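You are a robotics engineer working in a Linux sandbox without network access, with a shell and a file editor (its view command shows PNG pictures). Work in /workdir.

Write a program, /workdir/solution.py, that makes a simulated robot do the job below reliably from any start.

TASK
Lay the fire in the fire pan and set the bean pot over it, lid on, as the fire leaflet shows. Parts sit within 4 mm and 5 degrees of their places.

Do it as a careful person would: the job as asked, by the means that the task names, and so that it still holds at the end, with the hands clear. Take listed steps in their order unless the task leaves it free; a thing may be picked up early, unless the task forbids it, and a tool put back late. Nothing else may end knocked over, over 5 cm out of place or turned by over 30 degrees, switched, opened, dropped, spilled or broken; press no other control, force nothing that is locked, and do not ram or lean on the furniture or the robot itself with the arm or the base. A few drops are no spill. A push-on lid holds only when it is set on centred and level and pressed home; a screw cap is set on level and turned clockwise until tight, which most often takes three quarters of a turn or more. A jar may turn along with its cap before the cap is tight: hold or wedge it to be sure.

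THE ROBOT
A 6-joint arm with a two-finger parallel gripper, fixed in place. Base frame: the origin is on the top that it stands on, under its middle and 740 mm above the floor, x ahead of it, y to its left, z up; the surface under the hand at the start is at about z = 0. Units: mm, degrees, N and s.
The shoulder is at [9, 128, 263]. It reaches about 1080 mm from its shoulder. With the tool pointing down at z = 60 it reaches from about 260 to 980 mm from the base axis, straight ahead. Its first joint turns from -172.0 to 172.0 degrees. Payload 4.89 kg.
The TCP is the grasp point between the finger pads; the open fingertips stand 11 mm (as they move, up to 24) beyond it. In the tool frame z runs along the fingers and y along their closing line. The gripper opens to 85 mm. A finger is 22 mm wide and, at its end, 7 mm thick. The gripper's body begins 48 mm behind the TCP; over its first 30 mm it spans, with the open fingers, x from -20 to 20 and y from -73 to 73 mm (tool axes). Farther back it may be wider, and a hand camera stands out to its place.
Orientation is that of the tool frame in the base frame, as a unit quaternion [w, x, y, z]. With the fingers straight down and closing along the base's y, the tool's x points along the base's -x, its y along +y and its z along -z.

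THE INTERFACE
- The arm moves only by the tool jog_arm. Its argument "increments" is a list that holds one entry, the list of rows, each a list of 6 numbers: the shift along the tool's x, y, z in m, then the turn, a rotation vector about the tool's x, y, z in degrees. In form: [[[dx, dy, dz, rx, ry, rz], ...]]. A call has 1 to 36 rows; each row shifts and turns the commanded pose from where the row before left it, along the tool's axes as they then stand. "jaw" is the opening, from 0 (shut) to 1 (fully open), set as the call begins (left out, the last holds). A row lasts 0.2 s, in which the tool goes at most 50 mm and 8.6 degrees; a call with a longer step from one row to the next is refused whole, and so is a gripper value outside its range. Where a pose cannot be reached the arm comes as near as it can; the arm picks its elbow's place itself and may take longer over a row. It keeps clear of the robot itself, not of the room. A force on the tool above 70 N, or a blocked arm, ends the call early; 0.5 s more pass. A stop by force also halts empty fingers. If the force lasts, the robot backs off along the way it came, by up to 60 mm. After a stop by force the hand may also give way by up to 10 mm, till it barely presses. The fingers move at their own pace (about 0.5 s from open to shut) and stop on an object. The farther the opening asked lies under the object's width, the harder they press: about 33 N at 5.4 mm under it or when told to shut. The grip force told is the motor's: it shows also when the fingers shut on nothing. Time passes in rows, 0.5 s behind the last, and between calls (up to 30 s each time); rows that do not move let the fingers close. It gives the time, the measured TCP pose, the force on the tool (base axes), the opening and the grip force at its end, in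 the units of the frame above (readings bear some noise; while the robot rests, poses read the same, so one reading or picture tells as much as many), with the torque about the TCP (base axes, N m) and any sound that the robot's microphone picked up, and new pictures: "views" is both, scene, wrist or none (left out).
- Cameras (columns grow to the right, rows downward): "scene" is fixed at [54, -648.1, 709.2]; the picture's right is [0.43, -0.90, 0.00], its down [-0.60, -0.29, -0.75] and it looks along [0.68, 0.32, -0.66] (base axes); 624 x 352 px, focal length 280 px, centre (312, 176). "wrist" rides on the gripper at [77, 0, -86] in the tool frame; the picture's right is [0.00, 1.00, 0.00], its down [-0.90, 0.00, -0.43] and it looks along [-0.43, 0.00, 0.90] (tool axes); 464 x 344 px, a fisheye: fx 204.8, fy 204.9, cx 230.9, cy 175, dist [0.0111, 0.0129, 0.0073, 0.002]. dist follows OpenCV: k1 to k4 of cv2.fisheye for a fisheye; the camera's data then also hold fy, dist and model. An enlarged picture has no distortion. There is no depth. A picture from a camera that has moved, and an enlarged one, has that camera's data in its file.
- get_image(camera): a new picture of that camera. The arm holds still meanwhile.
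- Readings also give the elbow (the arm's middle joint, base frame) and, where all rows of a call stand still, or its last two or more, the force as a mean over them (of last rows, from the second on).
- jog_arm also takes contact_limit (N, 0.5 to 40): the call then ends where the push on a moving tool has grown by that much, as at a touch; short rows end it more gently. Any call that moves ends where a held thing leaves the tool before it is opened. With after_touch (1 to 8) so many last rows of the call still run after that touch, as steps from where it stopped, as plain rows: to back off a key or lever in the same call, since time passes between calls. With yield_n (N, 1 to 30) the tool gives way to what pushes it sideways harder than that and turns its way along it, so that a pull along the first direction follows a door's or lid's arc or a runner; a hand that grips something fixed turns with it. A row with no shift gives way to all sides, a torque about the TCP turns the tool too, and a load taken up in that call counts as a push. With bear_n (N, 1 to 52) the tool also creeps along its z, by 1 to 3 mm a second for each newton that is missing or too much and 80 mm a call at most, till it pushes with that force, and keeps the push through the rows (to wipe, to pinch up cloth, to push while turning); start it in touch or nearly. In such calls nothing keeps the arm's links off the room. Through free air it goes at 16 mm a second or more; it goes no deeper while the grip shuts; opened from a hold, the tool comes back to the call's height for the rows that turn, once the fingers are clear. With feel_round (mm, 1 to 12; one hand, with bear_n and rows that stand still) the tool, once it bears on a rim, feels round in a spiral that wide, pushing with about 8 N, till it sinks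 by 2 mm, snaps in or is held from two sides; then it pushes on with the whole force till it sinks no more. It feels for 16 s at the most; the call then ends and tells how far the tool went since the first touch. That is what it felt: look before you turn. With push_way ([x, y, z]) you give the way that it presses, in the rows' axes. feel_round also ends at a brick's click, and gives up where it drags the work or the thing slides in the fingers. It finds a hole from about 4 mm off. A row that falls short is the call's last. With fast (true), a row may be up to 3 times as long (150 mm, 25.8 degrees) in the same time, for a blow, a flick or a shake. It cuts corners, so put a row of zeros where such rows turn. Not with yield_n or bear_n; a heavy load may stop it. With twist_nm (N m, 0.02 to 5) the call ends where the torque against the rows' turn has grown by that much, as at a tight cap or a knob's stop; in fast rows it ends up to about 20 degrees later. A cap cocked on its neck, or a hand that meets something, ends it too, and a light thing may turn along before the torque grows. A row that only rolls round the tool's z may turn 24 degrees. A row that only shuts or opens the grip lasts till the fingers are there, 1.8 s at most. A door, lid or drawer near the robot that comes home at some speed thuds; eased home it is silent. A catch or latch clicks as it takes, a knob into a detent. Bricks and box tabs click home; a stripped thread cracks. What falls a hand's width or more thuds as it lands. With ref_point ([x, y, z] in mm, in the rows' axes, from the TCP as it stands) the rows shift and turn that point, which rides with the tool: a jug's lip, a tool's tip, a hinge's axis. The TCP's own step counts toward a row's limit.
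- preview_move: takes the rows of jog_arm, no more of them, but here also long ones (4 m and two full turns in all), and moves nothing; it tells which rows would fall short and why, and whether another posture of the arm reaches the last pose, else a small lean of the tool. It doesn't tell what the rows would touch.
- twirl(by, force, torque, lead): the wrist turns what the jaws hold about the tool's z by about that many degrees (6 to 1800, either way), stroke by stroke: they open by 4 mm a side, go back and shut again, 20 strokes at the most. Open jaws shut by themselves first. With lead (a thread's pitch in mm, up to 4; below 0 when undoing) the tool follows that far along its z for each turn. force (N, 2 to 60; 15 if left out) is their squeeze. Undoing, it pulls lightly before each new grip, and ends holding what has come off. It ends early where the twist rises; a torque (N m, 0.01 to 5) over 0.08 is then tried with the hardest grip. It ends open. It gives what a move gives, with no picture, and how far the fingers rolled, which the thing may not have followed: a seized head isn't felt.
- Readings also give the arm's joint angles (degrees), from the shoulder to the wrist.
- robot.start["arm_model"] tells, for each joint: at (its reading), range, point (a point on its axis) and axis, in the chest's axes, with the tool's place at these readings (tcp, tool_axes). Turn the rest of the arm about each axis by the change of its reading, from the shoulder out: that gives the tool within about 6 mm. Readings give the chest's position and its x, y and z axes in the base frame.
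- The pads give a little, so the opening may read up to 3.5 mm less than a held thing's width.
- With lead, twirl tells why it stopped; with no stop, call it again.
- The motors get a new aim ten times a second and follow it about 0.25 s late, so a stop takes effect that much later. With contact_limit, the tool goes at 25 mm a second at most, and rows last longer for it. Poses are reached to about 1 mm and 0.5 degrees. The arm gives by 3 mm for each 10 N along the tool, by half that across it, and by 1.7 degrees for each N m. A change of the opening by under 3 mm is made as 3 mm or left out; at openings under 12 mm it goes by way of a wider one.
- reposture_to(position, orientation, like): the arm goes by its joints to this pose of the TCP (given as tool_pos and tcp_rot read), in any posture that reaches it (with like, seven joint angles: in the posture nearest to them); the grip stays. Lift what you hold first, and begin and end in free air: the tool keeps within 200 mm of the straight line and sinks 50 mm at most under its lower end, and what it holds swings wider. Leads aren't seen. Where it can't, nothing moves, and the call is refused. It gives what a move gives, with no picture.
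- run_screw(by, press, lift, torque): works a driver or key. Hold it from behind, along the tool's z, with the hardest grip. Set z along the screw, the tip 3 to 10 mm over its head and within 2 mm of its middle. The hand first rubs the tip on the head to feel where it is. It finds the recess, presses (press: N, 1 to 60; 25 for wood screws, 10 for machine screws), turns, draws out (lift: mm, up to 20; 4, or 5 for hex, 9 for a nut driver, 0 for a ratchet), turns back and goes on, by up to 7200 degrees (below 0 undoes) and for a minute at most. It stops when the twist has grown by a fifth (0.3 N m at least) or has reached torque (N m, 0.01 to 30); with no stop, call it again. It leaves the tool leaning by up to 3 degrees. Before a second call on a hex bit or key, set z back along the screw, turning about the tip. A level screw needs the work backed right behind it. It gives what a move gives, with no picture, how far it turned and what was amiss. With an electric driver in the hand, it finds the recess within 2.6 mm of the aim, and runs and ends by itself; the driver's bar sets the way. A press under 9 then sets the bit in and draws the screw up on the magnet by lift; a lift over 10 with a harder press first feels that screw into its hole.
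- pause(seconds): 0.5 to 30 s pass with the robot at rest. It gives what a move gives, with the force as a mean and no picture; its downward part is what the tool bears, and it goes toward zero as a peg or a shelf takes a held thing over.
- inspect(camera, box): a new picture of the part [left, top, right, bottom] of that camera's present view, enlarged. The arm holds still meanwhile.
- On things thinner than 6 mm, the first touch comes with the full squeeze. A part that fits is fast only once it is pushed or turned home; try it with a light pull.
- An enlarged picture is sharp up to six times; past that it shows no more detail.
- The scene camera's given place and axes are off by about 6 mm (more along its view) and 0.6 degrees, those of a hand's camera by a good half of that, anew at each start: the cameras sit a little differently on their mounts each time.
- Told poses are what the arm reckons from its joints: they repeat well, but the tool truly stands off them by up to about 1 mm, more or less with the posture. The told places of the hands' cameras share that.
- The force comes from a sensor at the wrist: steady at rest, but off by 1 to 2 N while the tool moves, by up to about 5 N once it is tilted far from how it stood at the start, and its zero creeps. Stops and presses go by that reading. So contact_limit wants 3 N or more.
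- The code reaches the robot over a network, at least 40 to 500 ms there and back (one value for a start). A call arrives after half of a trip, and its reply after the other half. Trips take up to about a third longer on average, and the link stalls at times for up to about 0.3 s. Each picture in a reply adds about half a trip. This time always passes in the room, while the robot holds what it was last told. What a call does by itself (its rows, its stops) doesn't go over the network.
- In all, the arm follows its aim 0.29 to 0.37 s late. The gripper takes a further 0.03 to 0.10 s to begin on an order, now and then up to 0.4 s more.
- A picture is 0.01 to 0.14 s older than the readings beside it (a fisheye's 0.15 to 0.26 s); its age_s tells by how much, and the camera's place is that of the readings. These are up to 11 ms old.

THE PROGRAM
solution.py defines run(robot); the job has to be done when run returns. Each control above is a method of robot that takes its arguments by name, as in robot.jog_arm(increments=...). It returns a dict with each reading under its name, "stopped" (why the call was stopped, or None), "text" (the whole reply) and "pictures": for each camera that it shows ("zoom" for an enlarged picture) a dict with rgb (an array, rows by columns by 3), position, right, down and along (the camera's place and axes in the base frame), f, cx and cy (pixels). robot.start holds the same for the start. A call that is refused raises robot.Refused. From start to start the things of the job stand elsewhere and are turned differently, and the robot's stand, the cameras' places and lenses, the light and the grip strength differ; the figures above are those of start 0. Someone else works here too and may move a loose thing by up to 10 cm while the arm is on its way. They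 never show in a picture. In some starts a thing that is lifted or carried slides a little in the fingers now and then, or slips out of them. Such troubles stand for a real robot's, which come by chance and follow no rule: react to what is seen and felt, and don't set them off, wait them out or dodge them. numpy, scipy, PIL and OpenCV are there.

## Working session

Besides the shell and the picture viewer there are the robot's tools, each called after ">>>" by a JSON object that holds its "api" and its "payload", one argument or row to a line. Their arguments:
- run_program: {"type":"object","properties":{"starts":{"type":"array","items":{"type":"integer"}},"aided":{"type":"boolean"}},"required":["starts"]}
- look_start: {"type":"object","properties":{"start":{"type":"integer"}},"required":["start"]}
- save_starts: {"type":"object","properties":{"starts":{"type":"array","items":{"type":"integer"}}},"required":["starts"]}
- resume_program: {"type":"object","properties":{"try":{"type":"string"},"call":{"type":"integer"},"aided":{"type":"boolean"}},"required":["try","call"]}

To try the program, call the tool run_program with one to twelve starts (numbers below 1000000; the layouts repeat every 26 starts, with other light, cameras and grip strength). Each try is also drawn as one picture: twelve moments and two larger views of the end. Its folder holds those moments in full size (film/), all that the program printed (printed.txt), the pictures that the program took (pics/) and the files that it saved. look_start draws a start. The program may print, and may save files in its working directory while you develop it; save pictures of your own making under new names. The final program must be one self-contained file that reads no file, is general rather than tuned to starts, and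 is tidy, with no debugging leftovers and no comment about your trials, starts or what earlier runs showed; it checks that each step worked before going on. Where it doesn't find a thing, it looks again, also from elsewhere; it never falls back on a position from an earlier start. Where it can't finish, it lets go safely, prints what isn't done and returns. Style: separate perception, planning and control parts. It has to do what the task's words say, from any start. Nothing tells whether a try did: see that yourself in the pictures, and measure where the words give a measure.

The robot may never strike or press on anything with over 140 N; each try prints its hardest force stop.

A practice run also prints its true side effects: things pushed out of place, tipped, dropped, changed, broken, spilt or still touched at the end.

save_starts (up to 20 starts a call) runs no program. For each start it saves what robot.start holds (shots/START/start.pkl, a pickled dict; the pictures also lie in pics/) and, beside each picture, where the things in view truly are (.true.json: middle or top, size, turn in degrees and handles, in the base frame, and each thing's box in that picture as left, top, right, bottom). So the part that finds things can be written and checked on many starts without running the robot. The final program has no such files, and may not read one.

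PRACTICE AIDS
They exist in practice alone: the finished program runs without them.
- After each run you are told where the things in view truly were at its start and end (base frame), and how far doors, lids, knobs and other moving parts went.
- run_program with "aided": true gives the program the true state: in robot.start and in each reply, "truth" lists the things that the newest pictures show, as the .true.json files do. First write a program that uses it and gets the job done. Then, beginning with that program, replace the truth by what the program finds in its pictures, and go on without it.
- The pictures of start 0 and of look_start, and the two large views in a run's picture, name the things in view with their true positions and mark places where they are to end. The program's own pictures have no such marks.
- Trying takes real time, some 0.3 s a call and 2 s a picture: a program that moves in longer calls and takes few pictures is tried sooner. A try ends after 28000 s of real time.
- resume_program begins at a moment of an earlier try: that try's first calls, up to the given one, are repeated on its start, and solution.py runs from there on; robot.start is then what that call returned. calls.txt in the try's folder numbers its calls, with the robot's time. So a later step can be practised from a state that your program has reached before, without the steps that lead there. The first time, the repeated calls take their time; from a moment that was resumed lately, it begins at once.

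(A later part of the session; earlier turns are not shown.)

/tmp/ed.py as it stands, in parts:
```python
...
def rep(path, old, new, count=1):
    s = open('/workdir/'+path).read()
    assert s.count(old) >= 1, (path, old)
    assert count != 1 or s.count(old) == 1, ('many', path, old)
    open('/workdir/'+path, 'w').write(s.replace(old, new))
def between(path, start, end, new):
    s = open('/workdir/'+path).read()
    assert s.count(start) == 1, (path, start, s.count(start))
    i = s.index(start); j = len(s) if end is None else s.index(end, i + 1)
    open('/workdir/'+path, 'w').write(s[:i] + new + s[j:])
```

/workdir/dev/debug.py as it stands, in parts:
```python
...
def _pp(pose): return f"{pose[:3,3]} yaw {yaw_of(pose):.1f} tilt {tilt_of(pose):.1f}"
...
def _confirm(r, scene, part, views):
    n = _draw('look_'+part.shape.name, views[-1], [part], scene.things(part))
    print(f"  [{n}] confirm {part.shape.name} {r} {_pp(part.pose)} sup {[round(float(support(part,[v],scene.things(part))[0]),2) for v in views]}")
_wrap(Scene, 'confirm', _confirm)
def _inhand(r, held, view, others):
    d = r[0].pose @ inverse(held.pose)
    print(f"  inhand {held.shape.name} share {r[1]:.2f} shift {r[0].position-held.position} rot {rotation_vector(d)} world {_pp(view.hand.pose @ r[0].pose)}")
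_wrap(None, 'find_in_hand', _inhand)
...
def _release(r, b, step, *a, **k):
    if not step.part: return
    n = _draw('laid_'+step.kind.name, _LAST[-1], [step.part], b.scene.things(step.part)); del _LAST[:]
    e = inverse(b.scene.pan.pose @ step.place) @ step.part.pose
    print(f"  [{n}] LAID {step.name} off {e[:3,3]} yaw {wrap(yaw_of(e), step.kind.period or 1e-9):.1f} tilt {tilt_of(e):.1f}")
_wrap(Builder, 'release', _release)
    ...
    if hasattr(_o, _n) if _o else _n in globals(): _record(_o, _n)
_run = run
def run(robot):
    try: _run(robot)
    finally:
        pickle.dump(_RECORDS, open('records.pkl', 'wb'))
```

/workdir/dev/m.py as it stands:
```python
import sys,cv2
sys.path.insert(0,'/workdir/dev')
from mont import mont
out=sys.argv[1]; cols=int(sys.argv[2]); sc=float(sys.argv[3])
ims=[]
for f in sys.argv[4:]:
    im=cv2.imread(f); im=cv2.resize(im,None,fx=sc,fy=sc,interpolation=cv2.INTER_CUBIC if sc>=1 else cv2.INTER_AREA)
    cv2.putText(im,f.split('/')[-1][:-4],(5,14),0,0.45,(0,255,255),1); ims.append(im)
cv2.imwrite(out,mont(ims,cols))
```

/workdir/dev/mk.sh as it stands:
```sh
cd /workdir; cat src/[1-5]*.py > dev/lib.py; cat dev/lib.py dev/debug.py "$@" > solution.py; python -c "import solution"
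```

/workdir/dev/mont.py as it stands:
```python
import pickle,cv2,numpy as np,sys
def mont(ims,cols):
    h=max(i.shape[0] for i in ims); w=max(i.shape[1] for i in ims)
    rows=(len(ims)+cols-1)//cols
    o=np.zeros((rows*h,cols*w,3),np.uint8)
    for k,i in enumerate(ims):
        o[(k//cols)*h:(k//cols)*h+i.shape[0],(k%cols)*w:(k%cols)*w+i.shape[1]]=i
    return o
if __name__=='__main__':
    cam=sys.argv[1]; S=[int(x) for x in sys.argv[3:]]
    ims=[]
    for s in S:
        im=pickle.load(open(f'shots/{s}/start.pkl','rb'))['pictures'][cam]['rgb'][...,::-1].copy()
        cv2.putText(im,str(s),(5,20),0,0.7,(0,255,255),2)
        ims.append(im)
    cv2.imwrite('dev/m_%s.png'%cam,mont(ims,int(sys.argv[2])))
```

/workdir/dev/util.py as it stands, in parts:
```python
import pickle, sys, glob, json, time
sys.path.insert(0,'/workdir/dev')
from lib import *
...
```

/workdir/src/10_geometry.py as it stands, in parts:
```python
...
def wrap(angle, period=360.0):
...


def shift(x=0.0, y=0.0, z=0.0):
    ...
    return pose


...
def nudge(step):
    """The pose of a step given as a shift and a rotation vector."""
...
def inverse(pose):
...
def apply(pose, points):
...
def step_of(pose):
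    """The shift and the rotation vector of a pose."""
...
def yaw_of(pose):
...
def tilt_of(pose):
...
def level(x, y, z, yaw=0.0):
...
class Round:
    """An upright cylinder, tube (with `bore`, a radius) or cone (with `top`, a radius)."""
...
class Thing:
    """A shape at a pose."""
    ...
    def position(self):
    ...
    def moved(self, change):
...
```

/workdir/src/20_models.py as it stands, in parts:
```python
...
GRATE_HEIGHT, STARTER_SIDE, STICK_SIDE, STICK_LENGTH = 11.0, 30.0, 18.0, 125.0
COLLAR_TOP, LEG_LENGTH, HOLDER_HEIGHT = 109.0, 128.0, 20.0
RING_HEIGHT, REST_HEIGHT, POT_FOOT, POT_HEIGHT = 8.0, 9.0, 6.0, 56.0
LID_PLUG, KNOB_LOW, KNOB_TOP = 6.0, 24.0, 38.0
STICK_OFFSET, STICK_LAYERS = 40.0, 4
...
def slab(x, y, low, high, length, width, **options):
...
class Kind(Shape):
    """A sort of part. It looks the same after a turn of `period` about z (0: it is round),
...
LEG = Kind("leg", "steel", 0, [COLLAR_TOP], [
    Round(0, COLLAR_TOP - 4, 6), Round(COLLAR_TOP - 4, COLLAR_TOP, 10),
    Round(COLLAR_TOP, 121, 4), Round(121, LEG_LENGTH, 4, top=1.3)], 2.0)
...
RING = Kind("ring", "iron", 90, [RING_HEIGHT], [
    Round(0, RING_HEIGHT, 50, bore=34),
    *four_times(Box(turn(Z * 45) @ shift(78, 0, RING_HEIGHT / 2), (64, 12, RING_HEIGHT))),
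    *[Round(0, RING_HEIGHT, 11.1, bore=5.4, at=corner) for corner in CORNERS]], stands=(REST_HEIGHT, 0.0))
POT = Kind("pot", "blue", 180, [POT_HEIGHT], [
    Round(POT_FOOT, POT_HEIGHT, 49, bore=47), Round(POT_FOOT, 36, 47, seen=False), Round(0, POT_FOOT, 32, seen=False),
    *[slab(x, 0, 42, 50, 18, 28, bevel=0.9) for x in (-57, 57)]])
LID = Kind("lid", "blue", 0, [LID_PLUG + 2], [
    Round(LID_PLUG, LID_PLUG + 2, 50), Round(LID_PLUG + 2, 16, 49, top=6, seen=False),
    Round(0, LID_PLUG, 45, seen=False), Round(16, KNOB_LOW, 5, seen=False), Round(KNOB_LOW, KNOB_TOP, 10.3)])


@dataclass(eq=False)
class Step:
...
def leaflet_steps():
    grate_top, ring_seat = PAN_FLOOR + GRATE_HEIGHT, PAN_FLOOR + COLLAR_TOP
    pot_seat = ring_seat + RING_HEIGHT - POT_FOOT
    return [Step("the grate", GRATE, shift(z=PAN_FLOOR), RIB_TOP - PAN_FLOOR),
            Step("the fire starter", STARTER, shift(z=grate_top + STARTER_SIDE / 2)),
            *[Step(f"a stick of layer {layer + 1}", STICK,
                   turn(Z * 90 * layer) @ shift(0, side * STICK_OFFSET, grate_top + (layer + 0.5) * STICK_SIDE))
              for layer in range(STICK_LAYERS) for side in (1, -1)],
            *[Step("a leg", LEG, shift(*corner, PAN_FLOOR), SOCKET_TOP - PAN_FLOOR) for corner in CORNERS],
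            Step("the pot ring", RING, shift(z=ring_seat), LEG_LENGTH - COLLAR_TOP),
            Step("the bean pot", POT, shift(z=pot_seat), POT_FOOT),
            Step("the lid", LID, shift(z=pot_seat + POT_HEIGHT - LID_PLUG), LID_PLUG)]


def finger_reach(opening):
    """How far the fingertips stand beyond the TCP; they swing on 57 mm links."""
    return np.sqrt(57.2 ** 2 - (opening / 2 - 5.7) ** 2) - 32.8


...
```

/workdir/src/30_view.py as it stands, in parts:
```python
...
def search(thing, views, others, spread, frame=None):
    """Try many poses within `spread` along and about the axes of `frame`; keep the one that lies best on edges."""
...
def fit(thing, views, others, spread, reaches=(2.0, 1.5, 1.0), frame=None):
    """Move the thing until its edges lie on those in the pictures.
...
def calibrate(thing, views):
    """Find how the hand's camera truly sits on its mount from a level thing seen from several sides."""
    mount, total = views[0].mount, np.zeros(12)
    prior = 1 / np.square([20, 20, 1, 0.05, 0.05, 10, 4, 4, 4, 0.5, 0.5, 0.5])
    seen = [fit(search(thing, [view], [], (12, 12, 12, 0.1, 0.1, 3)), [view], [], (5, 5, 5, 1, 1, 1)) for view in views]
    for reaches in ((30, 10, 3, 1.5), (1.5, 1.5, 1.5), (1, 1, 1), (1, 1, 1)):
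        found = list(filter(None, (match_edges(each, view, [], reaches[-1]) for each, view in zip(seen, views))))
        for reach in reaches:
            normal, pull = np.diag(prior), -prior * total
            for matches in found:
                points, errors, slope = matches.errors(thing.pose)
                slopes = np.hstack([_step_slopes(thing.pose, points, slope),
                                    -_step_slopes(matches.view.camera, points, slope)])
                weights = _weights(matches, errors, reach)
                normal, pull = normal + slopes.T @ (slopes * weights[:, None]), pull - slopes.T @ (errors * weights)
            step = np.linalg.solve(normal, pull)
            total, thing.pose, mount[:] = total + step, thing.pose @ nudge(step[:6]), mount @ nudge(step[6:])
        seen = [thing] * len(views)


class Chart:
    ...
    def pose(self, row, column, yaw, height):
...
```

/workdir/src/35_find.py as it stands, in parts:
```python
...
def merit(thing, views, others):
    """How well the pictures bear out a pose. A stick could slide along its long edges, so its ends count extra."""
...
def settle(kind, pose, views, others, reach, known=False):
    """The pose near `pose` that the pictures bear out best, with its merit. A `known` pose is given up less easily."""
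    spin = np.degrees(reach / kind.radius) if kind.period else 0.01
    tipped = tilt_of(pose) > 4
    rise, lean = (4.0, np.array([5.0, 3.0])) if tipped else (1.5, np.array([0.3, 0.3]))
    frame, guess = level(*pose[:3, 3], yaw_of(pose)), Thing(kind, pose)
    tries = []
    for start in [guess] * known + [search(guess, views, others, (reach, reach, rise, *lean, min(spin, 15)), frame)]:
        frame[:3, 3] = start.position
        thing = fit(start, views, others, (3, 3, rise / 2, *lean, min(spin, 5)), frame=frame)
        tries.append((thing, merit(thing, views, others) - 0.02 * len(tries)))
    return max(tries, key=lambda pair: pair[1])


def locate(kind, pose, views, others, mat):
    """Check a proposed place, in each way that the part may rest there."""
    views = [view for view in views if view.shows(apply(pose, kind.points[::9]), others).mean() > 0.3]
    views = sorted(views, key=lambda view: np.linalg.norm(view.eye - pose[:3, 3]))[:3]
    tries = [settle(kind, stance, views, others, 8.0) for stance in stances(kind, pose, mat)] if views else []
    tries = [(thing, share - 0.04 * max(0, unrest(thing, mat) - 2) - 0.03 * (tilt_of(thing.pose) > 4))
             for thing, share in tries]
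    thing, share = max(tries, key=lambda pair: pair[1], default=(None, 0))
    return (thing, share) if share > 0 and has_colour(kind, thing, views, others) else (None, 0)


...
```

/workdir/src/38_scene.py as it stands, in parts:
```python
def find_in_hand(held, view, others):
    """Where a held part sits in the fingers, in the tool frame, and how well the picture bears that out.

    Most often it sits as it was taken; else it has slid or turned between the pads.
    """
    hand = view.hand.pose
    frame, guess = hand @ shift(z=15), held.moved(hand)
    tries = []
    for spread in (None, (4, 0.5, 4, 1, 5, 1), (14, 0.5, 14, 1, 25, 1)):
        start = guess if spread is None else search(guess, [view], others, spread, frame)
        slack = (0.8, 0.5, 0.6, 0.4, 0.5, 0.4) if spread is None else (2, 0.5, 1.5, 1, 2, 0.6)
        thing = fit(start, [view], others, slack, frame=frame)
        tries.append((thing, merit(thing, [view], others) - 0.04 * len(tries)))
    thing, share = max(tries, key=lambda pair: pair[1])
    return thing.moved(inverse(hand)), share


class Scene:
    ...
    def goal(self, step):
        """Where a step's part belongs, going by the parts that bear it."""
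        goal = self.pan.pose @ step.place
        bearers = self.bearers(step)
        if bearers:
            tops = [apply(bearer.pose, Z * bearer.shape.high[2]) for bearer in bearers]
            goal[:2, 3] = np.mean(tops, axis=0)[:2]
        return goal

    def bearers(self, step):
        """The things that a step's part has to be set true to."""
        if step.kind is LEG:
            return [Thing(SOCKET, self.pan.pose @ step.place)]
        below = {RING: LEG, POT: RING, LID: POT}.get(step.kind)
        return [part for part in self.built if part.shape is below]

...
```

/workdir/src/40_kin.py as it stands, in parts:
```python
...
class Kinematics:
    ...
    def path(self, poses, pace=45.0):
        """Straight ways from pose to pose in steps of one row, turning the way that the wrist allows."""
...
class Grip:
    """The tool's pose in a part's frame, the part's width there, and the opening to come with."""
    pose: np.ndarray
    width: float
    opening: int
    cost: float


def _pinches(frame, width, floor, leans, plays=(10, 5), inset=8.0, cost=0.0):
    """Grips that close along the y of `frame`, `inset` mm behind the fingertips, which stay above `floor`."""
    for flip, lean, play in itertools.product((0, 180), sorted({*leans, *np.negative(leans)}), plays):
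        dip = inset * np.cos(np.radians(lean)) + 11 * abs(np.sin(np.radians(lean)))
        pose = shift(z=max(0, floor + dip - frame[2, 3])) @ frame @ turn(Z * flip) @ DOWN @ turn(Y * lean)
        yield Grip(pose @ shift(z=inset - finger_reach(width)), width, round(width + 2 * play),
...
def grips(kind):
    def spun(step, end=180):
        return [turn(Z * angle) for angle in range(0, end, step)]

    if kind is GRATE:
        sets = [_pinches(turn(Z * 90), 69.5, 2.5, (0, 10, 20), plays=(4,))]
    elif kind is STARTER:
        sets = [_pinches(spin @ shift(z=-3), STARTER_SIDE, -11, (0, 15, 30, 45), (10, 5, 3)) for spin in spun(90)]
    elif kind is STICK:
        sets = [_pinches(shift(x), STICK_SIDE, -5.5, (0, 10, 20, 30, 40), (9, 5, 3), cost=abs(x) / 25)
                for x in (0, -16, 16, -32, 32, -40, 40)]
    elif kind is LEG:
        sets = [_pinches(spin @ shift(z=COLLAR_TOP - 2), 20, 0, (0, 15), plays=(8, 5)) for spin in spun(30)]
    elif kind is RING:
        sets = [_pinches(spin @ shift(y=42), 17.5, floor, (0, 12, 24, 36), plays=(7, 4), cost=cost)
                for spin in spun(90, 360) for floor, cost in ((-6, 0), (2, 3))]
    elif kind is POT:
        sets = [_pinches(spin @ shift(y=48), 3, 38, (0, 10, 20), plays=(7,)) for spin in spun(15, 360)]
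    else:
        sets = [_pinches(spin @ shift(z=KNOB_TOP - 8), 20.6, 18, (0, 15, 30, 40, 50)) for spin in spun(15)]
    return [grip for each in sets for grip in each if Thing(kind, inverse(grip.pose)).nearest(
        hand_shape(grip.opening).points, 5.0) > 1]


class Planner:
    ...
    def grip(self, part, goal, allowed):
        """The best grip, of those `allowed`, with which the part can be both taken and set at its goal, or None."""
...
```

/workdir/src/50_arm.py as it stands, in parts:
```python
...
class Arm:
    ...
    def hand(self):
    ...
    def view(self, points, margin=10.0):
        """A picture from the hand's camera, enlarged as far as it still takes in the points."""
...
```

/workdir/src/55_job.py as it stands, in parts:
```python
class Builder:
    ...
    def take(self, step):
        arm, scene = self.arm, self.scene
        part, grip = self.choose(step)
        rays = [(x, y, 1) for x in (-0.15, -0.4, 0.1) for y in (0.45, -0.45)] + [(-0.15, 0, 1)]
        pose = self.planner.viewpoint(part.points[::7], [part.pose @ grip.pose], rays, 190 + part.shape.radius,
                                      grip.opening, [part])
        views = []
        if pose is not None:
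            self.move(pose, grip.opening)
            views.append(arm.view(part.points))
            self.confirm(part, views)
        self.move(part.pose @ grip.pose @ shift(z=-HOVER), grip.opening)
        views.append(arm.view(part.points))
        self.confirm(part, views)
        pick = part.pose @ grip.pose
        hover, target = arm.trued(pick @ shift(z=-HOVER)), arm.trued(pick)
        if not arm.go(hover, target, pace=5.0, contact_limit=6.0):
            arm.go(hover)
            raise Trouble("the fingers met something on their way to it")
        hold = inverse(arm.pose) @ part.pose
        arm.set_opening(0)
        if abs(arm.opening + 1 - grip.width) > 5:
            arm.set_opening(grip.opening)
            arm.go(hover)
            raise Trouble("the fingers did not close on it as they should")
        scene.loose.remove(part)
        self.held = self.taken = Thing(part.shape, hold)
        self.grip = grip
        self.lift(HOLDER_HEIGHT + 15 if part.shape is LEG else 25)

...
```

```bash
cd /workdir; mkdir -p bak; cp -r src bak/src_016; cat > /tmp/e1.py <<'EOF'
import sys; sys.path.insert(0,'/workdir/dev')
from ed import *
m='src/20_models.py'
rep(m,'= 109.0, 128.0, 20.0','= 110.0, 128.0, 20.0')
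rep(m,'RING_HEIGHT, REST_HEIGHT, POT_FOOT, POT_HEIGHT = 8.0, 9.0, 6.0, 56.0','RING_HEIGHT, REST_HEIGHT, POT_HEIGHT = 8.0, 9.0, 56.0')
rep(m,'= 6.0, 24.0, 38.0','= 7.0, 24.0, 38.0')
between(m,'POT = Kind(','@dataclass','''POT = Kind("pot", "blue", 180, [POT_HEIGHT], [
    Round(5, POT_HEIGHT, 49, bore=46.7), Round(5, 36, 47, seen=False), Round(0, 5, 45, seen=False),
    *[slab(x, 0, 42, 50, 18, 28, bevel=0.9) for x in (-57, 57)]])
LID = Kind("lid", "blue", 0, [LID_PLUG + 2], [
    Round(LID_PLUG, LID_PLUG + 2, 50), Round(LID_PLUG + 2, 16, 49, top=6, seen=False),
    Round(0, LID_PLUG, 45, seen=False), Round(16, KNOB_LOW, 5, seen=False), Round(KNOB_LOW, KNOB_TOP - 1.5, 10.5)])


''')
rep(m,"ring_seat + RING_HEIGHT - POT_FOOT","ring_seat + RING_HEIGHT")
rep(m,"shift(z=pot_seat), POT_FOOT)","shift(z=pot_seat))")
v='src/30_view.py'
rep(v,"[20, 20, 1, 0.05, 0.05, 10, 4","[20, 20, 0.2, 0.05, 0.05, 10, 4")
f='src/35_find.py'
between(f,'    tipped = tilt_of(pose) > 4\n','def locate(','''    tipped = tilt_of(pose) > 4
    rise, lean = (4.0, np.array([5.0, 3.0])) if tipped else (1.2, np.array([0.2, 0.2]))
    frame, guess = level(*pose[:3, 3], yaw_of(pose)), Thing(kind, pose)
    tries = []
    for start in [guess] * known + [search(guess, views, others, (reach, reach, rise, *lean, min(spin, 15)), frame)]:
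        frame[:3, 3] = start.position
        thing = fit(start, views, others, (3, 3, rise / 2, *lean, min(spin, 5)), frame=frame)
        tries.append((thing, merit(thing, views, others) - 0.02 * len(tries)))
    thing, share = max(tries, key=lambda pair: pair[1])
    return (thing if tipped else Thing(kind, level(*thing.position[:2], pose[2, 3], yaw_of(thing.pose)))), share


''')
s='src/38_scene.py'
between(s,'''    frame, guess = hand @ shift(z=15)''','''    thing, share = max(''','''    frame, guess = hand @ shift(z=PINCH_DEPTH), held.moved(hand)
    sag = np.array([1.0, 1.5, 1.5, 7.0, 2.0, 2.0]) * (held.shape in (RING, POT))
    tries = []
    for slide in (0, 4, 14):
        spread = np.hypot(sag, (slide, 0.3, slide, 0.4, 1.7 * slide, 0.3))
        start = search(guess, [view], others, spread, frame) if slide or sag.any() else guess
        thing = fit(start, [view], others, np.clip(spread, (0.8, 0, 0.6, 0, 0.5, 0), 2), frame=frame)
        tries.append((thing, merit(thing, [view], others) - 0.04 * len(tries)))
''')
rep(s,'''        if bearers:
            tops''','''        if step.kind in (RING, LID):
            tops''')
rep(s,"{RING: LEG, POT: RING, LID: POT}","{RING: LEG, LID: POT}")
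rep(m,'def finger_reach(','PINCH_DEPTH = 15.0      # the middle of what the pads hold lies this far beyond the TCP\n\n\ndef finger_reach(')
k='src/40_kin.py'
rep(k,'''    opening: int
    cost: float
''','''    opening: int
    cost: float

    def seated(self, pose):
        """How a part at `pose` in the tool frame sits once the pads have centred it and set it true to their faces."""
        pinch = shift(z=PINCH_DEPTH)
        slip = step_of(inverse(pinch) @ pose @ self.pose @ pinch) * (1, 0, 1, 0, 1, 0)
        return pinch @ nudge(slip) @ inverse(pinch) @ inverse(self.pose)
''')
rep(k,'''        sets = [_pinches(spin @ shift(y=42), 17.5, floor, (0, 12, 24, 36), plays=(7, 4), cost=cost)
                for spin in spun(90, 360) for floor, cost in ((-6, 0), (2, 3))]''','''        sets = [_pinches(spin @ shift(y=42), 17.5, floor, (0, 12, 24, 36), plays=(7, 4), cost=cost)
                for spin in spun(90, 360) for floor, cost in ((-5, 0), (2, 12))]''')
rep(k,"shift(y=48), 3, 38","shift(y=47.5), 4.5, 38")
rep(k,"KNOB_TOP - 8), 20.6","KNOB_TOP - 8), 21.6")
j='src/55_job.py'
rep(j,"hold = inverse(arm.pose) @ part.pose","hold = grip.seated(inverse(arm.pose) @ part.pose)")
d='dev/debug.py'
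rep(d,"_B = []\n","""_LOG = []
def print(*a):
    _LOG.append(' '.join(map(str, a)))
_TRUTH = {'now': [], 'start': None}
def _true(thing):
    mid = apply(thing.pose, (thing.shape.low + thing.shape.high) / 2)
    c = [t for t in _TRUTH['now'] if t['name'].endswith(thing.shape.name)]
    if not c: return ''
    t = min(c, key=lambda t: np.linalg.norm(np.subtract(t.get('centre', t.get('top')), mid)))
    dy = wrap(yaw_of(thing.pose) - t['yaw'] - 90 * (thing.shape is POT), thing.shape.period or 1e-9)
    return f" | est-true {mid - t.get('centre', t.get('top'))} {dy:.1f}"
""")
rep(d,"""for v in views]}")""","""for v in views]}" + _true(part))""")
rep(d,"""world {_pp(view.hand.pose @ r[0].pose)}")""","""world {_pp(view.hand.pose @ r[0].pose)}" + _true(r[0].moved(view.hand.pose)))""")
rep(d,"""tilt {tilt_of(e):.1f}")""","""tilt {tilt_of(e):.1f}" + _true(step.part))""")
rep(d,"""    try: _run(robot)
    finally:
""","""    class Spy:
        Refused, start = robot.Refused, robot.start
        def __getattr__(self, name):
            def call(**k):
                r = getattr(robot, name)(**k)
                if r.get('pictures') and 'truth' in r: _TRUTH['now'] = r['truth']
                return r
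            return call
    try:
        _run(Spy())
    except BaseException:
        print(traceback.format_exc()); raise
    finally:
        try: _score(robot)
        except Exception: print(traceback.format_exc())
        open('log.txt', 'w').write('\\n'.join(_LOG) + '\\n')
""")
rep(d,"_run = run\n","""def _score(robot):
    if 'truth' not in robot.start: return
    g = [t for t in robot.start['truth'] if 'grate' in t['name']][0]
    pan = level(*g['centre'][:2], 12, g['yaw']) @ shift(-205, -30)
    seen = robot.get_image(camera='scene')['truth'] + robot.get_image(camera='wrist')['truth']
    out = []
    for step in leaflet_steps():
        goal = pan @ step.place; mid = apply(goal, (step.kind.low + step.kind.high) / 2)
        c = [t for t in seen if t['name'].endswith(step.kind.name)]
        t = min(c, key=lambda t: np.linalg.norm(np.subtract(t['centre'], mid)), default=None)
        e = np.linalg.norm(np.subtract(t['centre'], mid)) if t else 99
        out.append(f"{step.kind.name[:3]} " + ('?' if e > 17 else f"{e:.1f}/{wrap(t['yaw'] + 90 * (step.kind is POT) - yaw_of(goal), step.kind.period or 1e-9):.0f}"))
    print('SCORE', ' '.join(out))
_run = run
""")
EOF
python /tmp/e1.py; sh dev/mk.sh; cat > dev/log.sh <<'EOF'
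cut -c1-${W:-200} $1/log.txt | sed 's/stopped in row.*force on.*/STOP/'
EOF
head -c 700 shots/3/pics/000_wrist.true.json
```

```text
{"time_s": 0.0, "things": [{"name": "fire grate", "centre": [800.0, 143.0, 18.0], "size": [130.0, 130.0, 11.0], "yaw": 0.0, "tilt": 0, "foot_top_z": [12.0, 23.0], "box": [245, 233, 298, 270]}, {"name": "fire starter", "centre": [367.0, -79.0, 27.0], "size": [30.0, 30.0, 30.0], "yaw": 130.0, "tilt": 0, "foot_top_z": [12.0, 42.0], "box": [150, 60, 179, 86]}, {"name": "kindling stick", "centre": [476.0, -37.0, 21.0], "size": [125.0, 18.0, 18.0], "yaw": -180.0, "tilt": 0, "foot_top_z": [12.0, 30.0], "box": [182, 96, 200, 163]}, {"name": "kindling stick", "centre": [513.0, -103.0, 21.0], "size": [125.0, 18.0, 18.0], "yaw": -22.0, "tilt": 0, "foot_top_z": [12.0, 30.0], "box": [148, 118, 174, 179]}
```

>>> {"api": "run_program", "payload": {
  "starts": [0,5,17,21],
  "aided": true
}}

```text
start 0: the program ran to its end; ended at 425 s after 298 calls; force stops 0; side effects: none; picture: runs/017_start0/film.png
truly, at the start (base frame, mm): fire grate middle [800.0, 143.0, 18.0], turned 0.0 degrees; fire starter middle [364.0, -65.0, 27.0], turned 86.0 degrees; kindling stick middle [594.0, -77.0, 21.0], turned -48.0 degrees; kindling stick middle [483.0, -71.0, 21.0], turned 88.0 degrees; kindling stick middle [790.0, 10.0, 21.0], turned 0.0 degrees; kindling stick middle [733.0, -39.0, 21.0], turned 170.0 degrees; kindling stick middle [790.0, -88.0, 21.0], turned 0.0 degrees; kindling stick middle [1018.0, 49.0, 21.0], turned 12.0 degrees; kindling stick middle [947.0, -39.0, 21.0], turned 0.0 degrees; kindling stick middle [947.0, -88.0, 21.0], turned 0.0 degrees; steel leg middle [430.0, 33.0, 76.0], turned 0.0 degrees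; steel leg middle [430.0, 88.0, 76.0], turned 0.0 degrees; steel leg middle [430.0, 143.0, 76.0], turned 0.0 degrees; steel leg middle [430.0, 198.0, 76.0], turned 0.0 degrees; pot ring middle [280.0, 123.0, 25.0], turned 0.0 degrees; blue bean pot middle [976.0, 202.0, 40.0], turned 120.0 degrees
truly, at the end (base frame, mm): fire grate middle [595.0, 113.0, 22.0], turned 0.0 degrees; kindling stick middle [593.0, 152.0, 36.0], turned 0.0 degrees; kindling stick middle [556.0, 113.0, 54.0], turned 90.0 degrees; kindling stick middle [636.0, 113.0, 54.0], turned 90.0 degrees; kindling stick middle [594.0, 73.0, 36.0], turned -180.0 degrees; kindling stick middle [596.0, 72.0, 72.0], turned 0.0 degrees; kindling stick middle [555.0, 112.0, 90.0], turned 90.0 degrees; kindling stick middle [596.0, 153.0, 72.0], turned 0.0 degrees; kindling stick middle [635.0, 113.0, 90.0], turned 90.0 degrees; steel leg middle [678.0, 30.0, 80.0], turned 0.0 degrees; steel leg middle [512.0, 196.0, 80.0], turned 0.0 degrees; steel leg middle [512.0, 30.0, 80.0], turned -30.0 degrees; pot ring middle [594.0, 114.0, 130.0], turned 0.0 degrees; blue bean pot middle [594.0, 113.0, 162.0], turned 90.0 degrees; blue pot lid middle [594.0, 113.0, 202.0], turned 30.0 degrees; fire pan middle [595.0, 113.0, 30.0], turned 0.0 degrees

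start 5: the program ran to its end; ended at 262 s after 144 calls; force stops 0; side effects: none; picture: runs/017_start5/film.png
truly, at the start (base frame, mm): fire grate middle [667.0, -465.0, 18.0], turned -45.0 degrees; fire starter middle [318.0, -498.0, 22.0], turned -74.0 degrees; kindling stick middle [197.0, -382.0, 9.0], turned 135.0 degrees; kindling stick middle [383.0, -455.0, 21.0], turned 118.0 degrees; kindling stick middle [566.0, -552.0, 21.0], turned -45.0 degrees; kindling stick middle [531.0, -586.0, 21.0], turned -45.0 degrees; kindling stick middle [474.0, -661.0, 9.0], turned 137.0 degrees; kindling stick middle [677.0, -663.0, 21.0], turned -45.0 degrees; kindling stick middle [642.0, -697.0, 21.0], turned -45.0 degrees; kindling stick middle [607.0, -732.0, 21.0], turned -45.0 degrees; steel leg middle [327.0, -281.0, 76.0], turned -45.0 degrees; steel leg middle [366.0, -242.0, 76.0], turned -45.0 degrees; steel leg middle [405.0, -203.0, 76.0], turned -45.0 degrees; steel leg middle [444.0, -164.0, 76.0], turned -45.0 degrees; pot ring middle [285.0, -111.0, 25.0], turned -45.0 degrees; blue bean pot middle [812.0, -561.0, 40.0], turned -171.0 degrees
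truly, at the end (base frame, mm): fire grate middle [501.0, -340.0, 22.0], turned -45.0 degrees; fire starter middle [500.0, -339.0, 42.0], turned 45.0 degrees; kindling stick middle [197.0, -382.0, 9.0], turned 135.0 degrees; kindling stick middle [528.0, -310.0, 36.0], turned 136.0 degrees; kindling stick middle [472.0, -368.0, 36.0], turned -45.0 degrees; kindling stick middle [473.0, -312.0, 54.0], turned -134.0 degrees; kindling stick middle [474.0, -661.0, 9.0], turned 137.0 degrees; kindling stick middle [529.0, -370.0, 54.0], turned 45.0 degrees; kindling stick middle [472.0, -367.0, 72.0], turned -45.0 degrees; kindling stick middle [528.0, -310.0, 72.0], turned -45.0 degrees; steel leg middle [327.0, -281.0, 76.0], turned -45.0 degrees; steel leg middle [366.0, -242.0, 76.0], turned -45.0 degrees; steel leg middle [405.0, -203.0, 76.0], turned -45.0 degrees; steel leg middle [444.0, -164.0, 76.0], turned -45.0 degrees; pot ring middle [285.0, -111.0, 25.0], turned -45.0 degrees; blue bean pot middle [812.0, -561.0, 40.0], turned -171.0 degrees

start 17: the program ran to its end; ended at 251 s after 167 calls; force stops 0; side effects: none; picture: runs/017_start17/film.png
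truly, at the start (base frame, mm): fire grate middle [800.0, 143.0, 18.0], turned 0.0 degrees; fire starter middle [433.0, -17.0, 27.0], turned 28.0 degrees; kindling stick middle [595.0, -39.0, 21.0], turned 0.0 degrees; kindling stick middle [595.0, -88.0, 21.0], turned 0.0 degrees; kindling stick middle [804.0, 25.0, 21.0], turned -148.0 degrees; kindling stick middle [745.0, -56.0, 21.0], turned 6.0 degrees; kindling stick middle [775.0, -107.0, 21.0], turned 7.0 degrees; kindling stick middle [1027.0, 59.0, 9.0], turned 90.0 degrees; kindling stick middle [947.0, -39.0, 21.0], turned 0.0 degrees; kindling stick middle [1006.0, -103.0, 21.0], turned -12.0 degrees; steel leg middle [430.0, 33.0, 76.0], turned 0.0 degrees; steel leg middle [430.0, 88.0, 76.0], turned 0.0 degrees; steel leg middle [430.0, 143.0, 76.0], turned 0.0 degrees; steel leg middle [430.0, 198.0, 76.0], turned 0.0 degrees; pot ring middle [280.0, 123.0, 25.0], turned 0.0 degrees; blue bean pot middle [950.0, 133.0, 40.0], turned 0.0 degrees
truly, at the end (base frame, mm): fire grate middle [595.0, 112.0, 22.0], turned 0.0 degrees; fire starter middle [593.0, 112.0, 42.0], turned 90.0 degrees; kindling stick middle [594.0, 152.0, 36.0], turned 0.0 degrees; kindling stick middle [594.0, 72.0, 36.0], turned 0.0 degrees; kindling stick middle [636.0, 113.0, 54.0], turned -90.0 degrees; kindling stick middle [556.0, 112.0, 54.0], turned 90.0 degrees; kindling stick middle [595.0, 73.0, 72.0], turned 0.0 degrees; kindling stick middle [1027.0, 59.0, 9.0], turned 90.0 degrees; kindling stick middle [594.0, 153.0, 72.0], turned 0.0 degrees; kindling stick middle [635.0, 114.0, 90.0], turned -90.0 degrees; steel leg middle [430.0, 33.0, 76.0], turned 0.0 degrees; steel leg middle [430.0, 88.0, 76.0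], turned 0.0 degrees; steel leg middle [430.0, 143.0, 76.0], turned 0.0 degrees; steel leg middle [430.0, 198.0, 76.0], turned 0.0 degrees; pot ring middle [280.0, 123.0, 25.0], turned 0.0 degrees; blue bean pot middle [950.0, 133.0, 40.0], turned 0.0 degrees

start 21: the program crashed; ended at 290 s after 193 calls; force stops 0; side effects: bf stick7 is still touched; picture: runs/017_start21/film.png
truly, at the start (base frame, mm): fire grate middle [750.0, 93.0, 18.0], turned 0.0 degrees; fire starter middle [446.0, -156.0, 27.0], turned -177.0 degrees; kindling stick middle [545.0, -89.0, 21.0], turned 0.0 degrees; kindling stick middle [537.0, -167.0, 19.0], turned -14.0 degrees; kindling stick middle [747.0, -6.0, 21.0], turned -6.0 degrees; kindling stick middle [731.0, -82.0, 21.0], turned -15.0 degrees; kindling stick middle [705.0, -168.0, 20.0], turned 22.0 degrees; kindling stick middle [907.0, 54.0, 21.0], turned 157.0 degrees; kindling stick middle [910.0, -67.0, 21.0], turned 160.0 degrees; kindling stick middle [960.0, -157.0, 21.0], turned -3.0 degrees; steel leg middle [380.0, -17.0, 76.0], turned 0.0 degrees; steel leg middle [380.0, 38.0, 76.0], turned 0.0 degrees; steel leg middle [380.0, 93.0, 76.0], turned 0.0 degrees; steel leg middle [380.0, 148.0, 76.0], turned 0.0 degrees; pot ring middle [230.0, 73.0, 25.0], turned 0.0 degrees; blue bean pot middle [915.0, 163.0, 40.0], turned 79.0 degrees
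truly, at the end (base frame, mm): fire grate middle [546.0, 64.0, 25.0], turned 0.0 degrees; fire starter middle [544.0, 63.0, 45.0], turned 180.0 degrees; kindling stick middle [544.0, 101.0, 41.0], turned 0.0 degrees; kindling stick middle [507.0, 58.0, 57.0], turned 90.0 degrees; kindling stick middle [545.0, 23.0, 37.0], turned 0.0 degrees; kindling stick middle [587.0, 62.0, 57.0], turned -90.0 degrees; kindling stick middle [545.0, 21.0, 73.0], turned 1.0 degrees; kindling stick middle [545.0, 101.0, 77.0], turned -179.0 degrees; kindling stick middle [587.0, 61.0, 93.0], turned 90.0 degrees; kindling stick middle [506.0, 54.0, 93.0], turned -90.0 degrees; steel leg middle [380.0, -17.0, 76.0], turned 0.0 degrees; steel leg middle [380.0, 38.0, 76.0], turned 0.0 degrees; steel leg middle [380.0, 93.0, 76.0], turned 0.0 degrees; steel leg middle [380.0, 148.0, 76.0], turned 0.0 degrees; pot ring middle [230.0, 73.0, 25.0], turned 0.0 degrees; blue bean pot middle [915.0, 163.0, 40.0], turned 79.0 degrees
Traceback (most recent call last):
  File "solution.py", line 1588, in run
    _run(Spy())
    ~~~~^^^^^^^
  File "solution.py", line 1467, in run
    Builder(robot).build()
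    ~~~~~~~~~~~~~~~~~~~~^^
  File "solution.py", line 1451, in build
    self.lay(step)
    ~~~~~~~~^^^^^^
  File "solution.py", line 1425, in lay
    goal = self.sight(step, goal)
  File "solution.py", line 1412, in sight
    raise Trouble("it can't be made out in the fingers")
<run_path>.Trouble: it can't be made out in the fingers
```

```bash
cd /workdir; for d in runs/017*; do echo $d; grep -E "TROUBLE|REPLY|SCORE|Error|Trouble|record failed" $d/log.txt | cut -c1-220; done
```

```text
runs/017_start0
record failed grip Can't get local object 'Builder.choose.<locals>.<lambda>'
record failed grip Can't get local object 'Builder.choose.<locals>.<lambda>'
record failed grip Can't get local object 'Builder.choose.<locals>.<lambda>'
record failed grip Can't get local object 'Builder.choose.<locals>.<lambda>'
record failed grip Can't get local object 'Builder.choose.<locals>.<lambda>'
record failed grip Can't get local object 'Builder.choose.<locals>.<lambda>'
TROUBLE a stick of layer 2 it is no longer where it was
record failed grip Can't get local object 'Builder.choose.<locals>.<lambda>'
record failed grip Can't get local object 'Builder.choose.<locals>.<lambda>'
record failed grip Can't get local object 'Builder.choose.<locals>.<lambda>'
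record failed grip Can't get local object 'Builder.choose.<locals>.<lambda>'
record failed grip Can't get local object 'Builder.choose.<locals>.<lambda>'
record failed grip Can't get local object 'Builder.choose.<locals>.<lambda>'
record failed grip Can't get local object 'Builder.choose.<locals>.<lambda>'
record failed grip Can't get local object 'Builder.choose.<locals>.<lambda>'
record failed grip Can't get local object 'Builder.choose.<locals>.<lambda>'
record failed grip Can't get local object 'Builder.choose.<locals>.<lambda>'
record failed grip Can't get local object 'Builder.choose.<locals>.<lambda>'
record failed grip Can't get local object 'Builder.choose.<locals>.<lambda>'
SCORE gra 0.5/0 sta 1.0/0 sti 2.2/0 sti 1.0/0 sti 1.0/0 sti 1.0/0 sti 1.4/0 sti 1.0/0 sti 0.0/0 sti 1.0/0 leg ? leg 0.1/0 leg 0.1/0 leg 0.1/0 rin 1.4/0 pot 1.0/0 lid 1.3/-0
runs/017_start17
record failed grip Can't get local object 'Builder.choose.<locals>.<lambda>'
record failed grip Can't get local object 'Builder.choose.<locals>.<lambda>'
record failed grip Can't get local object 'Builder.choose.<locals>.<lambda>'
record failed grip Can't get local object 'Builder.choose.<locals>.<lambda>'
TROUBLE a stick of layer 1 it is no longer where it was
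record failed grip Can't get local object 'Builder.choose.<locals>.<lambda>'
record failed grip Can't get local object 'Builder.choose.<locals>.<lambda>'
record failed grip Can't get local object 'Builder.choose.<locals>.<lambda>'
record failed grip Can't get local object 'Builder.choose.<locals>.<lambda>'
record failed grip Can't get local object 'Builder.choose.<locals>.<lambda>'
record failed grip Can't get local object 'Builder.choose.<locals>.<lambda>'
record failed grip Can't get local object 'Builder.choose.<locals>.<lambda>'
record failed grip Can't get local object 'Builder.choose.<locals>.<lambda>'
TROUBLE a stick of layer 4 no grip on it is free
record failed grip Can't get local object 'Builder.choose.<locals>.<lambda>'
TROUBLE a stick of layer 4 no grip on it is free
record failed grip Can't get local object 'Builder.choose.<locals>.<lambda>'
TROUBLE a stick of layer 4 no grip on it is free
record failed grip Can't get local object 'Builder.choose.<locals>.<lambda>'
TROUBLE a stick of layer 4 no grip on it is free
record failed grip Can't get local object 'Builder.choose.<locals>.<lambda>'
TROUBLE a stick of layer 4 no grip on it is free
record failed grip Can't get local object 'Builder.choose.<locals>.<lambda>'
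TROUBLE a stick of layer 4 no grip on it is free
SCORE gra 1.1/0 sta 2.2/0 sti 1.4/0 sti 1.4/0 sti 1.4/0 sti 1.0/0 sti 0.0/0 sti 1.0/0 sti 1.0/0 sti ? leg ? leg ? leg ? leg ? rin ? pot ? lid ?
runs/017_start21
record failed grip Can't get local object 'Builder.choose.<locals>.<lambda>'
record failed grip Can't get local object 'Builder.choose.<locals>.<lambda>'
record failed grip Can't get local object 'Builder.choose.<locals>.<lambda>'
TROUBLE a stick of layer 1 the fingers did not close on it as they should
record failed grip Can't get local object 'Builder.choose.<locals>.<lambda>'
TROUBLE a stick of layer 1 it is no longer where it was
record failed grip Can't get local object 'Builder.choose.<locals>.<lambda>'
record failed grip Can't get local object 'Builder.choose.<locals>.<lambda>'
record failed grip Can't get local object 'Builder.choose.<locals>.<lambda>'
TROUBLE a stick of layer 2 it is no longer where it was
record failed grip Can't get local object 'Builder.choose.<locals>.<lambda>'
record failed grip Can't get local object 'Builder.choose.<locals>.<lambda>'
record failed grip Can't get local object 'Builder.choose.<locals>.<lambda>'
record failed grip Can't get local object 'Builder.choose.<locals>.<lambda>'
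record failed grip Can't get local object 'Builder.choose.<locals>.<lambda>'
record failed grip Can't get local object 'Builder.choose.<locals>.<lambda>'
TROUBLE a stick of layer 4 it can't be made out in the fingers
    raise Trouble("it can't be made out in the fingers")
<run_path>.Trouble: it can't be made out in the fingers
SCORE gra 3.8/0 sta 3.2/0 sti 5.5/0 sti 1.0/0 sti 6.2/0 sti 3.7/0 sti 2.2/1 sti 5.4/1 sti 4.1/0 sti 9.5/0 leg ? leg ? leg ? leg ? rin ? pot ? lid ?
runs/017_start5
record failed grip Can't get local object 'Builder.choose.<locals>.<lambda>'
record failed grip Can't get local object 'Builder.choose.<locals>.<lambda>'
record failed grip Can't get local object 'Builder.choose.<locals>.<lambda>'
record failed grip Can't get local object 'Builder.choose.<locals>.<lambda>'
record failed grip Can't get local object 'Builder.choose.<locals>.<lambda>'
record failed grip Can't get local object 'Builder.choose.<locals>.<lambda>'
record failed grip Can't get local object 'Builder.choose.<locals>.<lambda>'
record failed grip Can't get local object 'Builder.choose.<locals>.<lambda>'
record failed grip Can't get local object 'Builder.choose.<locals>.<lambda>'
record failed grip Can't get local object 'Builder.choose.<locals>.<lambda>'
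record failed grip Can't get local object 'Builder.choose.<locals>.<lambda>'
record failed grip Can't get local object 'Builder.choose.<locals>.<lambda>'
record failed grip Can't get local object 'Builder.choose.<locals>.<lambda>'
record failed grip Can't get local object 'Builder.choose.<locals>.<lambda>'
record failed grip Can't get local object 'Builder.choose.<locals>.<lambda>'
record failed grip Can't get local object 'Builder.choose.<locals>.<lambda>'
TROUBLE a stick of layer 4 no grip on it is free
record failed grip Can't get local object 'Builder.choose.<locals>.<lambda>'
record failed grip Can't get local object 'Builder.choose.<locals>.<lambda>'
TROUBLE a stick of layer 4 no grip on it is free
record failed grip Can't get local object 'Builder.choose.<locals>.<lambda>'
record failed grip Can't get local object 'Builder.choose.<locals>.<lambda>'
TROUBLE a stick of layer 4 no grip on it is free
record failed grip Can't get local object 'Builder.choose.<locals>.<lambda>'
record failed grip Can't get local object 'Builder.choose.<locals>.<lambda>'
TROUBLE a stick of layer 4 no grip on it is free
record failed grip Can't get local object 'Builder.choose.<locals>.<lambda>'
record failed grip Can't get local object 'Builder.choose.<locals>.<lambda>'
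TROUBLE a stick of layer 4 no grip on it is free
record failed grip Can't get local object 'Builder.choose.<locals>.<lambda>'
record failed grip Can't get local object 'Builder.choose.<locals>.<lambda>'
TROUBLE a stick of layer 4 no grip on it is free
SCORE gra 1.4/0 sta 2.4/0 sti 3.2/1 sti 1.6/0 sti 1.1/1 sti 0.5/0 sti 2.6/0 sti 3.2/0 sti ? sti ? leg ? leg ? leg ? leg ? rin ? pot ? lid ?
```

```bash
cd /workdir; W=185 sh dev/log.sh runs/017_start21 | grep -v "record failed" | sed -n '1,16p;28,52p' | sed 's/M=\[.*\]//'; echo; W=185 sh dev/log.sh runs/017_start21 | grep -E "inhand" | tail -8; cd runs/017_start21;  python ../../dev/m.py /tmp/a.jpg 4 0.5 d001* d002* d003* d004* d005* d011* d012* d013*
```

```text
  calibrate 6 [545.89  63.1   11.96] yaw -0.2 tilt 0.0 [1.24 2.66 3.25] [ 0.53 -0.46 -0.28]
  update: [('grate', 752, 93, 12), ('ring', 230, 74, 21), ('pot', 916, 162, 12), ('lid', 295, -132, 12), ('stick', 748, -7, 21), ('stick', 732, -83, 21), ('stick', 545, -90, 21), ('stic
== the grate t=19.8 cpu=25: [751.84  92.79  12.  ] yaw -0.1 tilt 0.0 grip at [ 0.    0.   18.97] lean 0 open 78 joints [698.04  88.6   86.65]
    jog 22 {'jaw': 0.9176470588235294} ok=True t=46.5 at [637.1  56.2 188.2] err [0.22 0.44 0.94] [ 0.08 -0.08  0.25] w=78.0 F=[-0.3 -0.2  0.1]  
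  [1] confirm grate True [751.24  92.06  12.  ] yaw -0.2 tilt 0.0 sup [0.92] | est-true [ 1.24 -0.94 -0.5 ] -0.2
  [2] confirm grate True [751.13  91.6   12.  ] yaw -0.1 tilt 0.0 sup [0.91, 0.95] | est-true [ 1.13 -1.4  -0.5 ] -0.1
    jog 10 {'contact_limit': 6.0} ok=True t=51.7 at [751.9  92.2  31.7] err [0.77 0.6  0.95] [ 0.15 -0.08  0.03] w=78.0 F=[-0.5 -0.5  0.4]  
    jog 1 {'jaw': 0.0} ok=True t=53.5 at [751.4  92.2  31.6] err [0.27 0.6  0.85] [ 0.24 -0.    0.03] w=69.5 F=[-0.03 -0.55  0.69]  
  inhand grate share 0.63 shift [-0.82  0.19 -0.04] rot [-0.11 -1.47  0.05] world [546.05  62.65  48.94] yaw -0.2 tilt 1.6 | est-true [ 0.02 -2.2   0.44] -0.2
  [3] drift [0. 0.]
  inhand grate share 0.65 shift [-0.53  0.19  0.4 ] rot [-0.17 -0.14  0.08] world [546.32  64.34  31.67] yaw -0.2 tilt 1.5 | est-true [ 0.29 -1.8  -0.83] -0.2
  [4] drift [0. 0.]
    jog 10 {'contact_limit': 4.0} ok=False t=62.4 at [546.   64.   41.2] err [0.38 0.73 8.24] [0.08 0.68 0.08] w=69.5 F=[ 0.2 -0.3 -5.9]  stopped in row 7: the forc
    jog 1 {'jaw': 0.9176470588235294} ok=True t=63.6 at [546.   64.1  41.3] err [0.3  0.51 0.08] [-0.17 -0.06 -0.  ] w=78.0 F=[-0.16 -0.29 -1.22]  
  [5] LAID the grate off [ 2.15 -0.88  0.  ] yaw 0.0 tilt 0.0 | est-true [ 2.03 -2.79 -3.54] -0.1
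== the fire starter t=65.1 cpu=27: [ 446.97 -156.6    27.  ] yaw 3.7 tilt 0.0 grip at [-0.    0.   12.64] lean 0 open 50 joints [417.45 137.76 -44.49]
  [10] LAID the fire starter off [ 1.91  0.14 -0.  ] yaw 0.1 tilt 0.0 | est-true [ 3.8   0.23 -3.04] -0.1
== a stick of layer 1 t=86.5 cpu=28: [545.47 -90.38  21.  ] yaw -0.0 tilt 0.0 grip at [-32.    0.   18.8] lean 0 open 36 joints [462.38 130.54 -28.08]
    jog 6 {'jaw': 0.4235294117647059} ok=True t=89.8 at [ 586.2 -193.9  164.1] err [-0.28 -0.29 -0.65] [-0.34  0.23  0.2 ] w=36.0 F=[ 0.1 -0.2  0.1]  
  [11] confirm stick True [546.3  -88.15  21.  ] yaw -0.0 tilt 0.0 sup [0.96] | est-true [1.3  0.85 0.  ] -0.0
  [12] confirm stick True [546.61 -88.42  21.  ] yaw -0.1 tilt 0.0 sup [0.95, 0.94] | est-true [1.61 0.58 0.  ] -0.1
    jog 10 {'contact_limit': 6.0} ok=True t=94.7 at [514.4 -88.   39.8] err [-0.21  0.6  -0.51] [-0.23  0.23  0.13] w=36.0 F=[-0.2 -0.6  0.5]  
    jog 1 {'jaw': 0.0} ok=True t=95.9 at [514.3 -87.9  39.8] err [-0.31  0.7  -0.51] [-0.   -0.23  0.13] w=0.0 F=[ 0.09 -0.21  0.32]  
    jog 1 {'jaw': 0.4235294117647059} ok=True t=97.0 at [514.3 -87.9  39.8] err [-0.31  0.7  -0.51] [-0.   -0.23  0.13] w=36.0 F=[ 0.1  -0.02  0.3 ]  
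TROUBLE a stick of layer 1 the fingers did not close on it as they should
== a stick of layer 1 t=98.0 cpu=30: [546.61 -88.42  21.  ] yaw -0.1 tilt 0.0 grip at [-32.    0.   18.8] lean 0 open 36 joints [463.12 130.42 -27.72]
  [13] confirm stick False [546.61 -88.42  21.  ] yaw -0.1 tilt 0.0 sup [0.02] | est-true [-48.39  43.58   0.  ] 1.9
    jog 3 {'jaw': 1.0} ok=True t=103.0 at [ 587.8 -138.5  292.5] err [ 0.34  0.41 -0.41] [-0.   -0.23  0.05] w=84.8 F=[-0.2  0.3 -0.5]  
  update: [('ring', 230, 74, 21), ('pot', 916, 162, 12), ('lid', 295, -132, 12), ('stick', 748, -7, 21), ('stick', 732, -83, 21), ('stick', 911, -68, 21), ('stick', 707, -170, 19, 'T11'
TROUBLE a stick of layer 1 it is no longer where it was
== a stick of layer 1 t=104.6 cpu=32: [ 595.32 -131.42   21.  ] yaw -2.1 tilt 0.0 grip at [40.   0.  18.8] lean 0 open 36 joints [590.43 108.96 -24.06]
    jog 6 {'jaw': 0.4235294117647059} ok=True t=109.9 at [ 632.8 -235.2  163.6] err [ 0.21  0.83 -1.15] [ 0.11 -0.    0.01] w=36.5 F=[-0.7 -0.6 -0.4]  
  [14] confirm stick True [ 595.83 -130.73   21.  ] yaw -2.2 tilt 0.0 sup [0.94] | est-true [0.83 1.27 0.  ] -0.2
  [15] confirm stick True [ 595.66 -130.98   21.  ] yaw -2.2 tilt 0.0 sup [0.93, 0.9] | est-true [0.66 1.02 0.  ] -0.2
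    jog 10 {'contact_limit': 6.0} ok=True t=115.6 at [ 635.7 -133.2   39.5] err [ 0.45  0.42 -0.3 ] [ 0.11 -0.   -0.15] w=36.5 F=[-0.5 -0.6 -0.3]  
    jog 1 {'jaw': 0.0} ok=True t=116.7 at [ 635.6 -133.3   39.4] err [ 0.35  0.32 -0.4 ] [ 0.11 -0.    0.42] w=18.0 F=[-0.73 -0.19 -0.4 ]  
  inhand stick share 0.82 shift [-2.32  0.02 -4.46] rot [ 0.06  2.75 -0.02] world [548.67 104.33  65.12] yaw -0.3 tilt 3.0 | est-true [ 3.67 -0.67  4.12] -0.3
  [16] drift [0. 0.]
  inhand stick share 0.85 shift [-1.94  0.21 -4.21] rot [0.06 4.22 0.12] world [546.09 103.51  46.53] yaw -0.6 tilt 1.8 | est-true [3.09 0.51 3.53] -0.6
  [17] drift [0. 0.]
    jog 7 {'contact_limit': 4.0} ok=False t=125.0 at [583.4 103.   59.9] err [ 0.51  0.17 12.42] [-0.2   0.15  0.38] w=18.0 F=[-0.1  0.1  1.5]  stopped in row 3: 

  inhand stick share 0.81 shift [-0.16  0.06 -0.  ] rot [-0.01 -0.01  0.03] world [545.89  24.36  97.71] yaw 0.2 tilt 0.1 | est-true [1.89 0.36 0.71] 0.2
  inhand stick share 0.82 shift [0.01 0.07 0.01] rot [-0.01 -0.01  0.05] world [545.46  23.41  83.32] yaw 0.1 tilt 0.2 | est-true [ 1.46 -0.59  1.32] 0.1
  inhand stick share 0.86 shift [-0.22 -0.01 -0.05] rot [-0.    0.06 -0.02] world [545.78 104.23  96.65] yaw 179.9 tilt 0.1 | est-true [ 1.78 -0.77 -0.35] -0.1
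  inhand stick share 0.86 shift [-0.16  0.02 -0.03] rot [ 0.    0.06 -0.02] world [545.64 103.14  81.83] yaw 179.9 tilt 0.4 | est-true [ 1.64  0.14 -0.17] -0.1
  inhand stick share 0.69 shift [1.64 0.4  3.23] rot [ 0.08 -1.39  0.1 ] world [585.99  65.34 113.56] yaw 90.1 tilt 1.5 | est-true [-0.01 -1.66 -3.44] 0.1
  inhand stick share 0.68 shift [2.8  0.35 2.97] rot [ 0.05 -3.09  0.03] world [585.23  65.24 100.27] yaw 90.3 tilt 2.1 | est-true [ 0.23  0.24 -2.73] 0.3
  inhand stick share 0.64 shift [ 9.59  0.28 -8.43] rot [-0.12 12.33 -0.15] world [505.85  74.26 122.81] yaw 90.0 tilt 12.2 | est-true [-0.15  8.26  8.81] -0.0
  inhand stick share 0.23 shift [4.9  0.31 4.28] rot [-0.11  5.9   0.02] world [505.98  56.84  90.69] yaw 89.9 tilt 6.4 | est-true [-0.02  1.84 -2.31] -0.1
```

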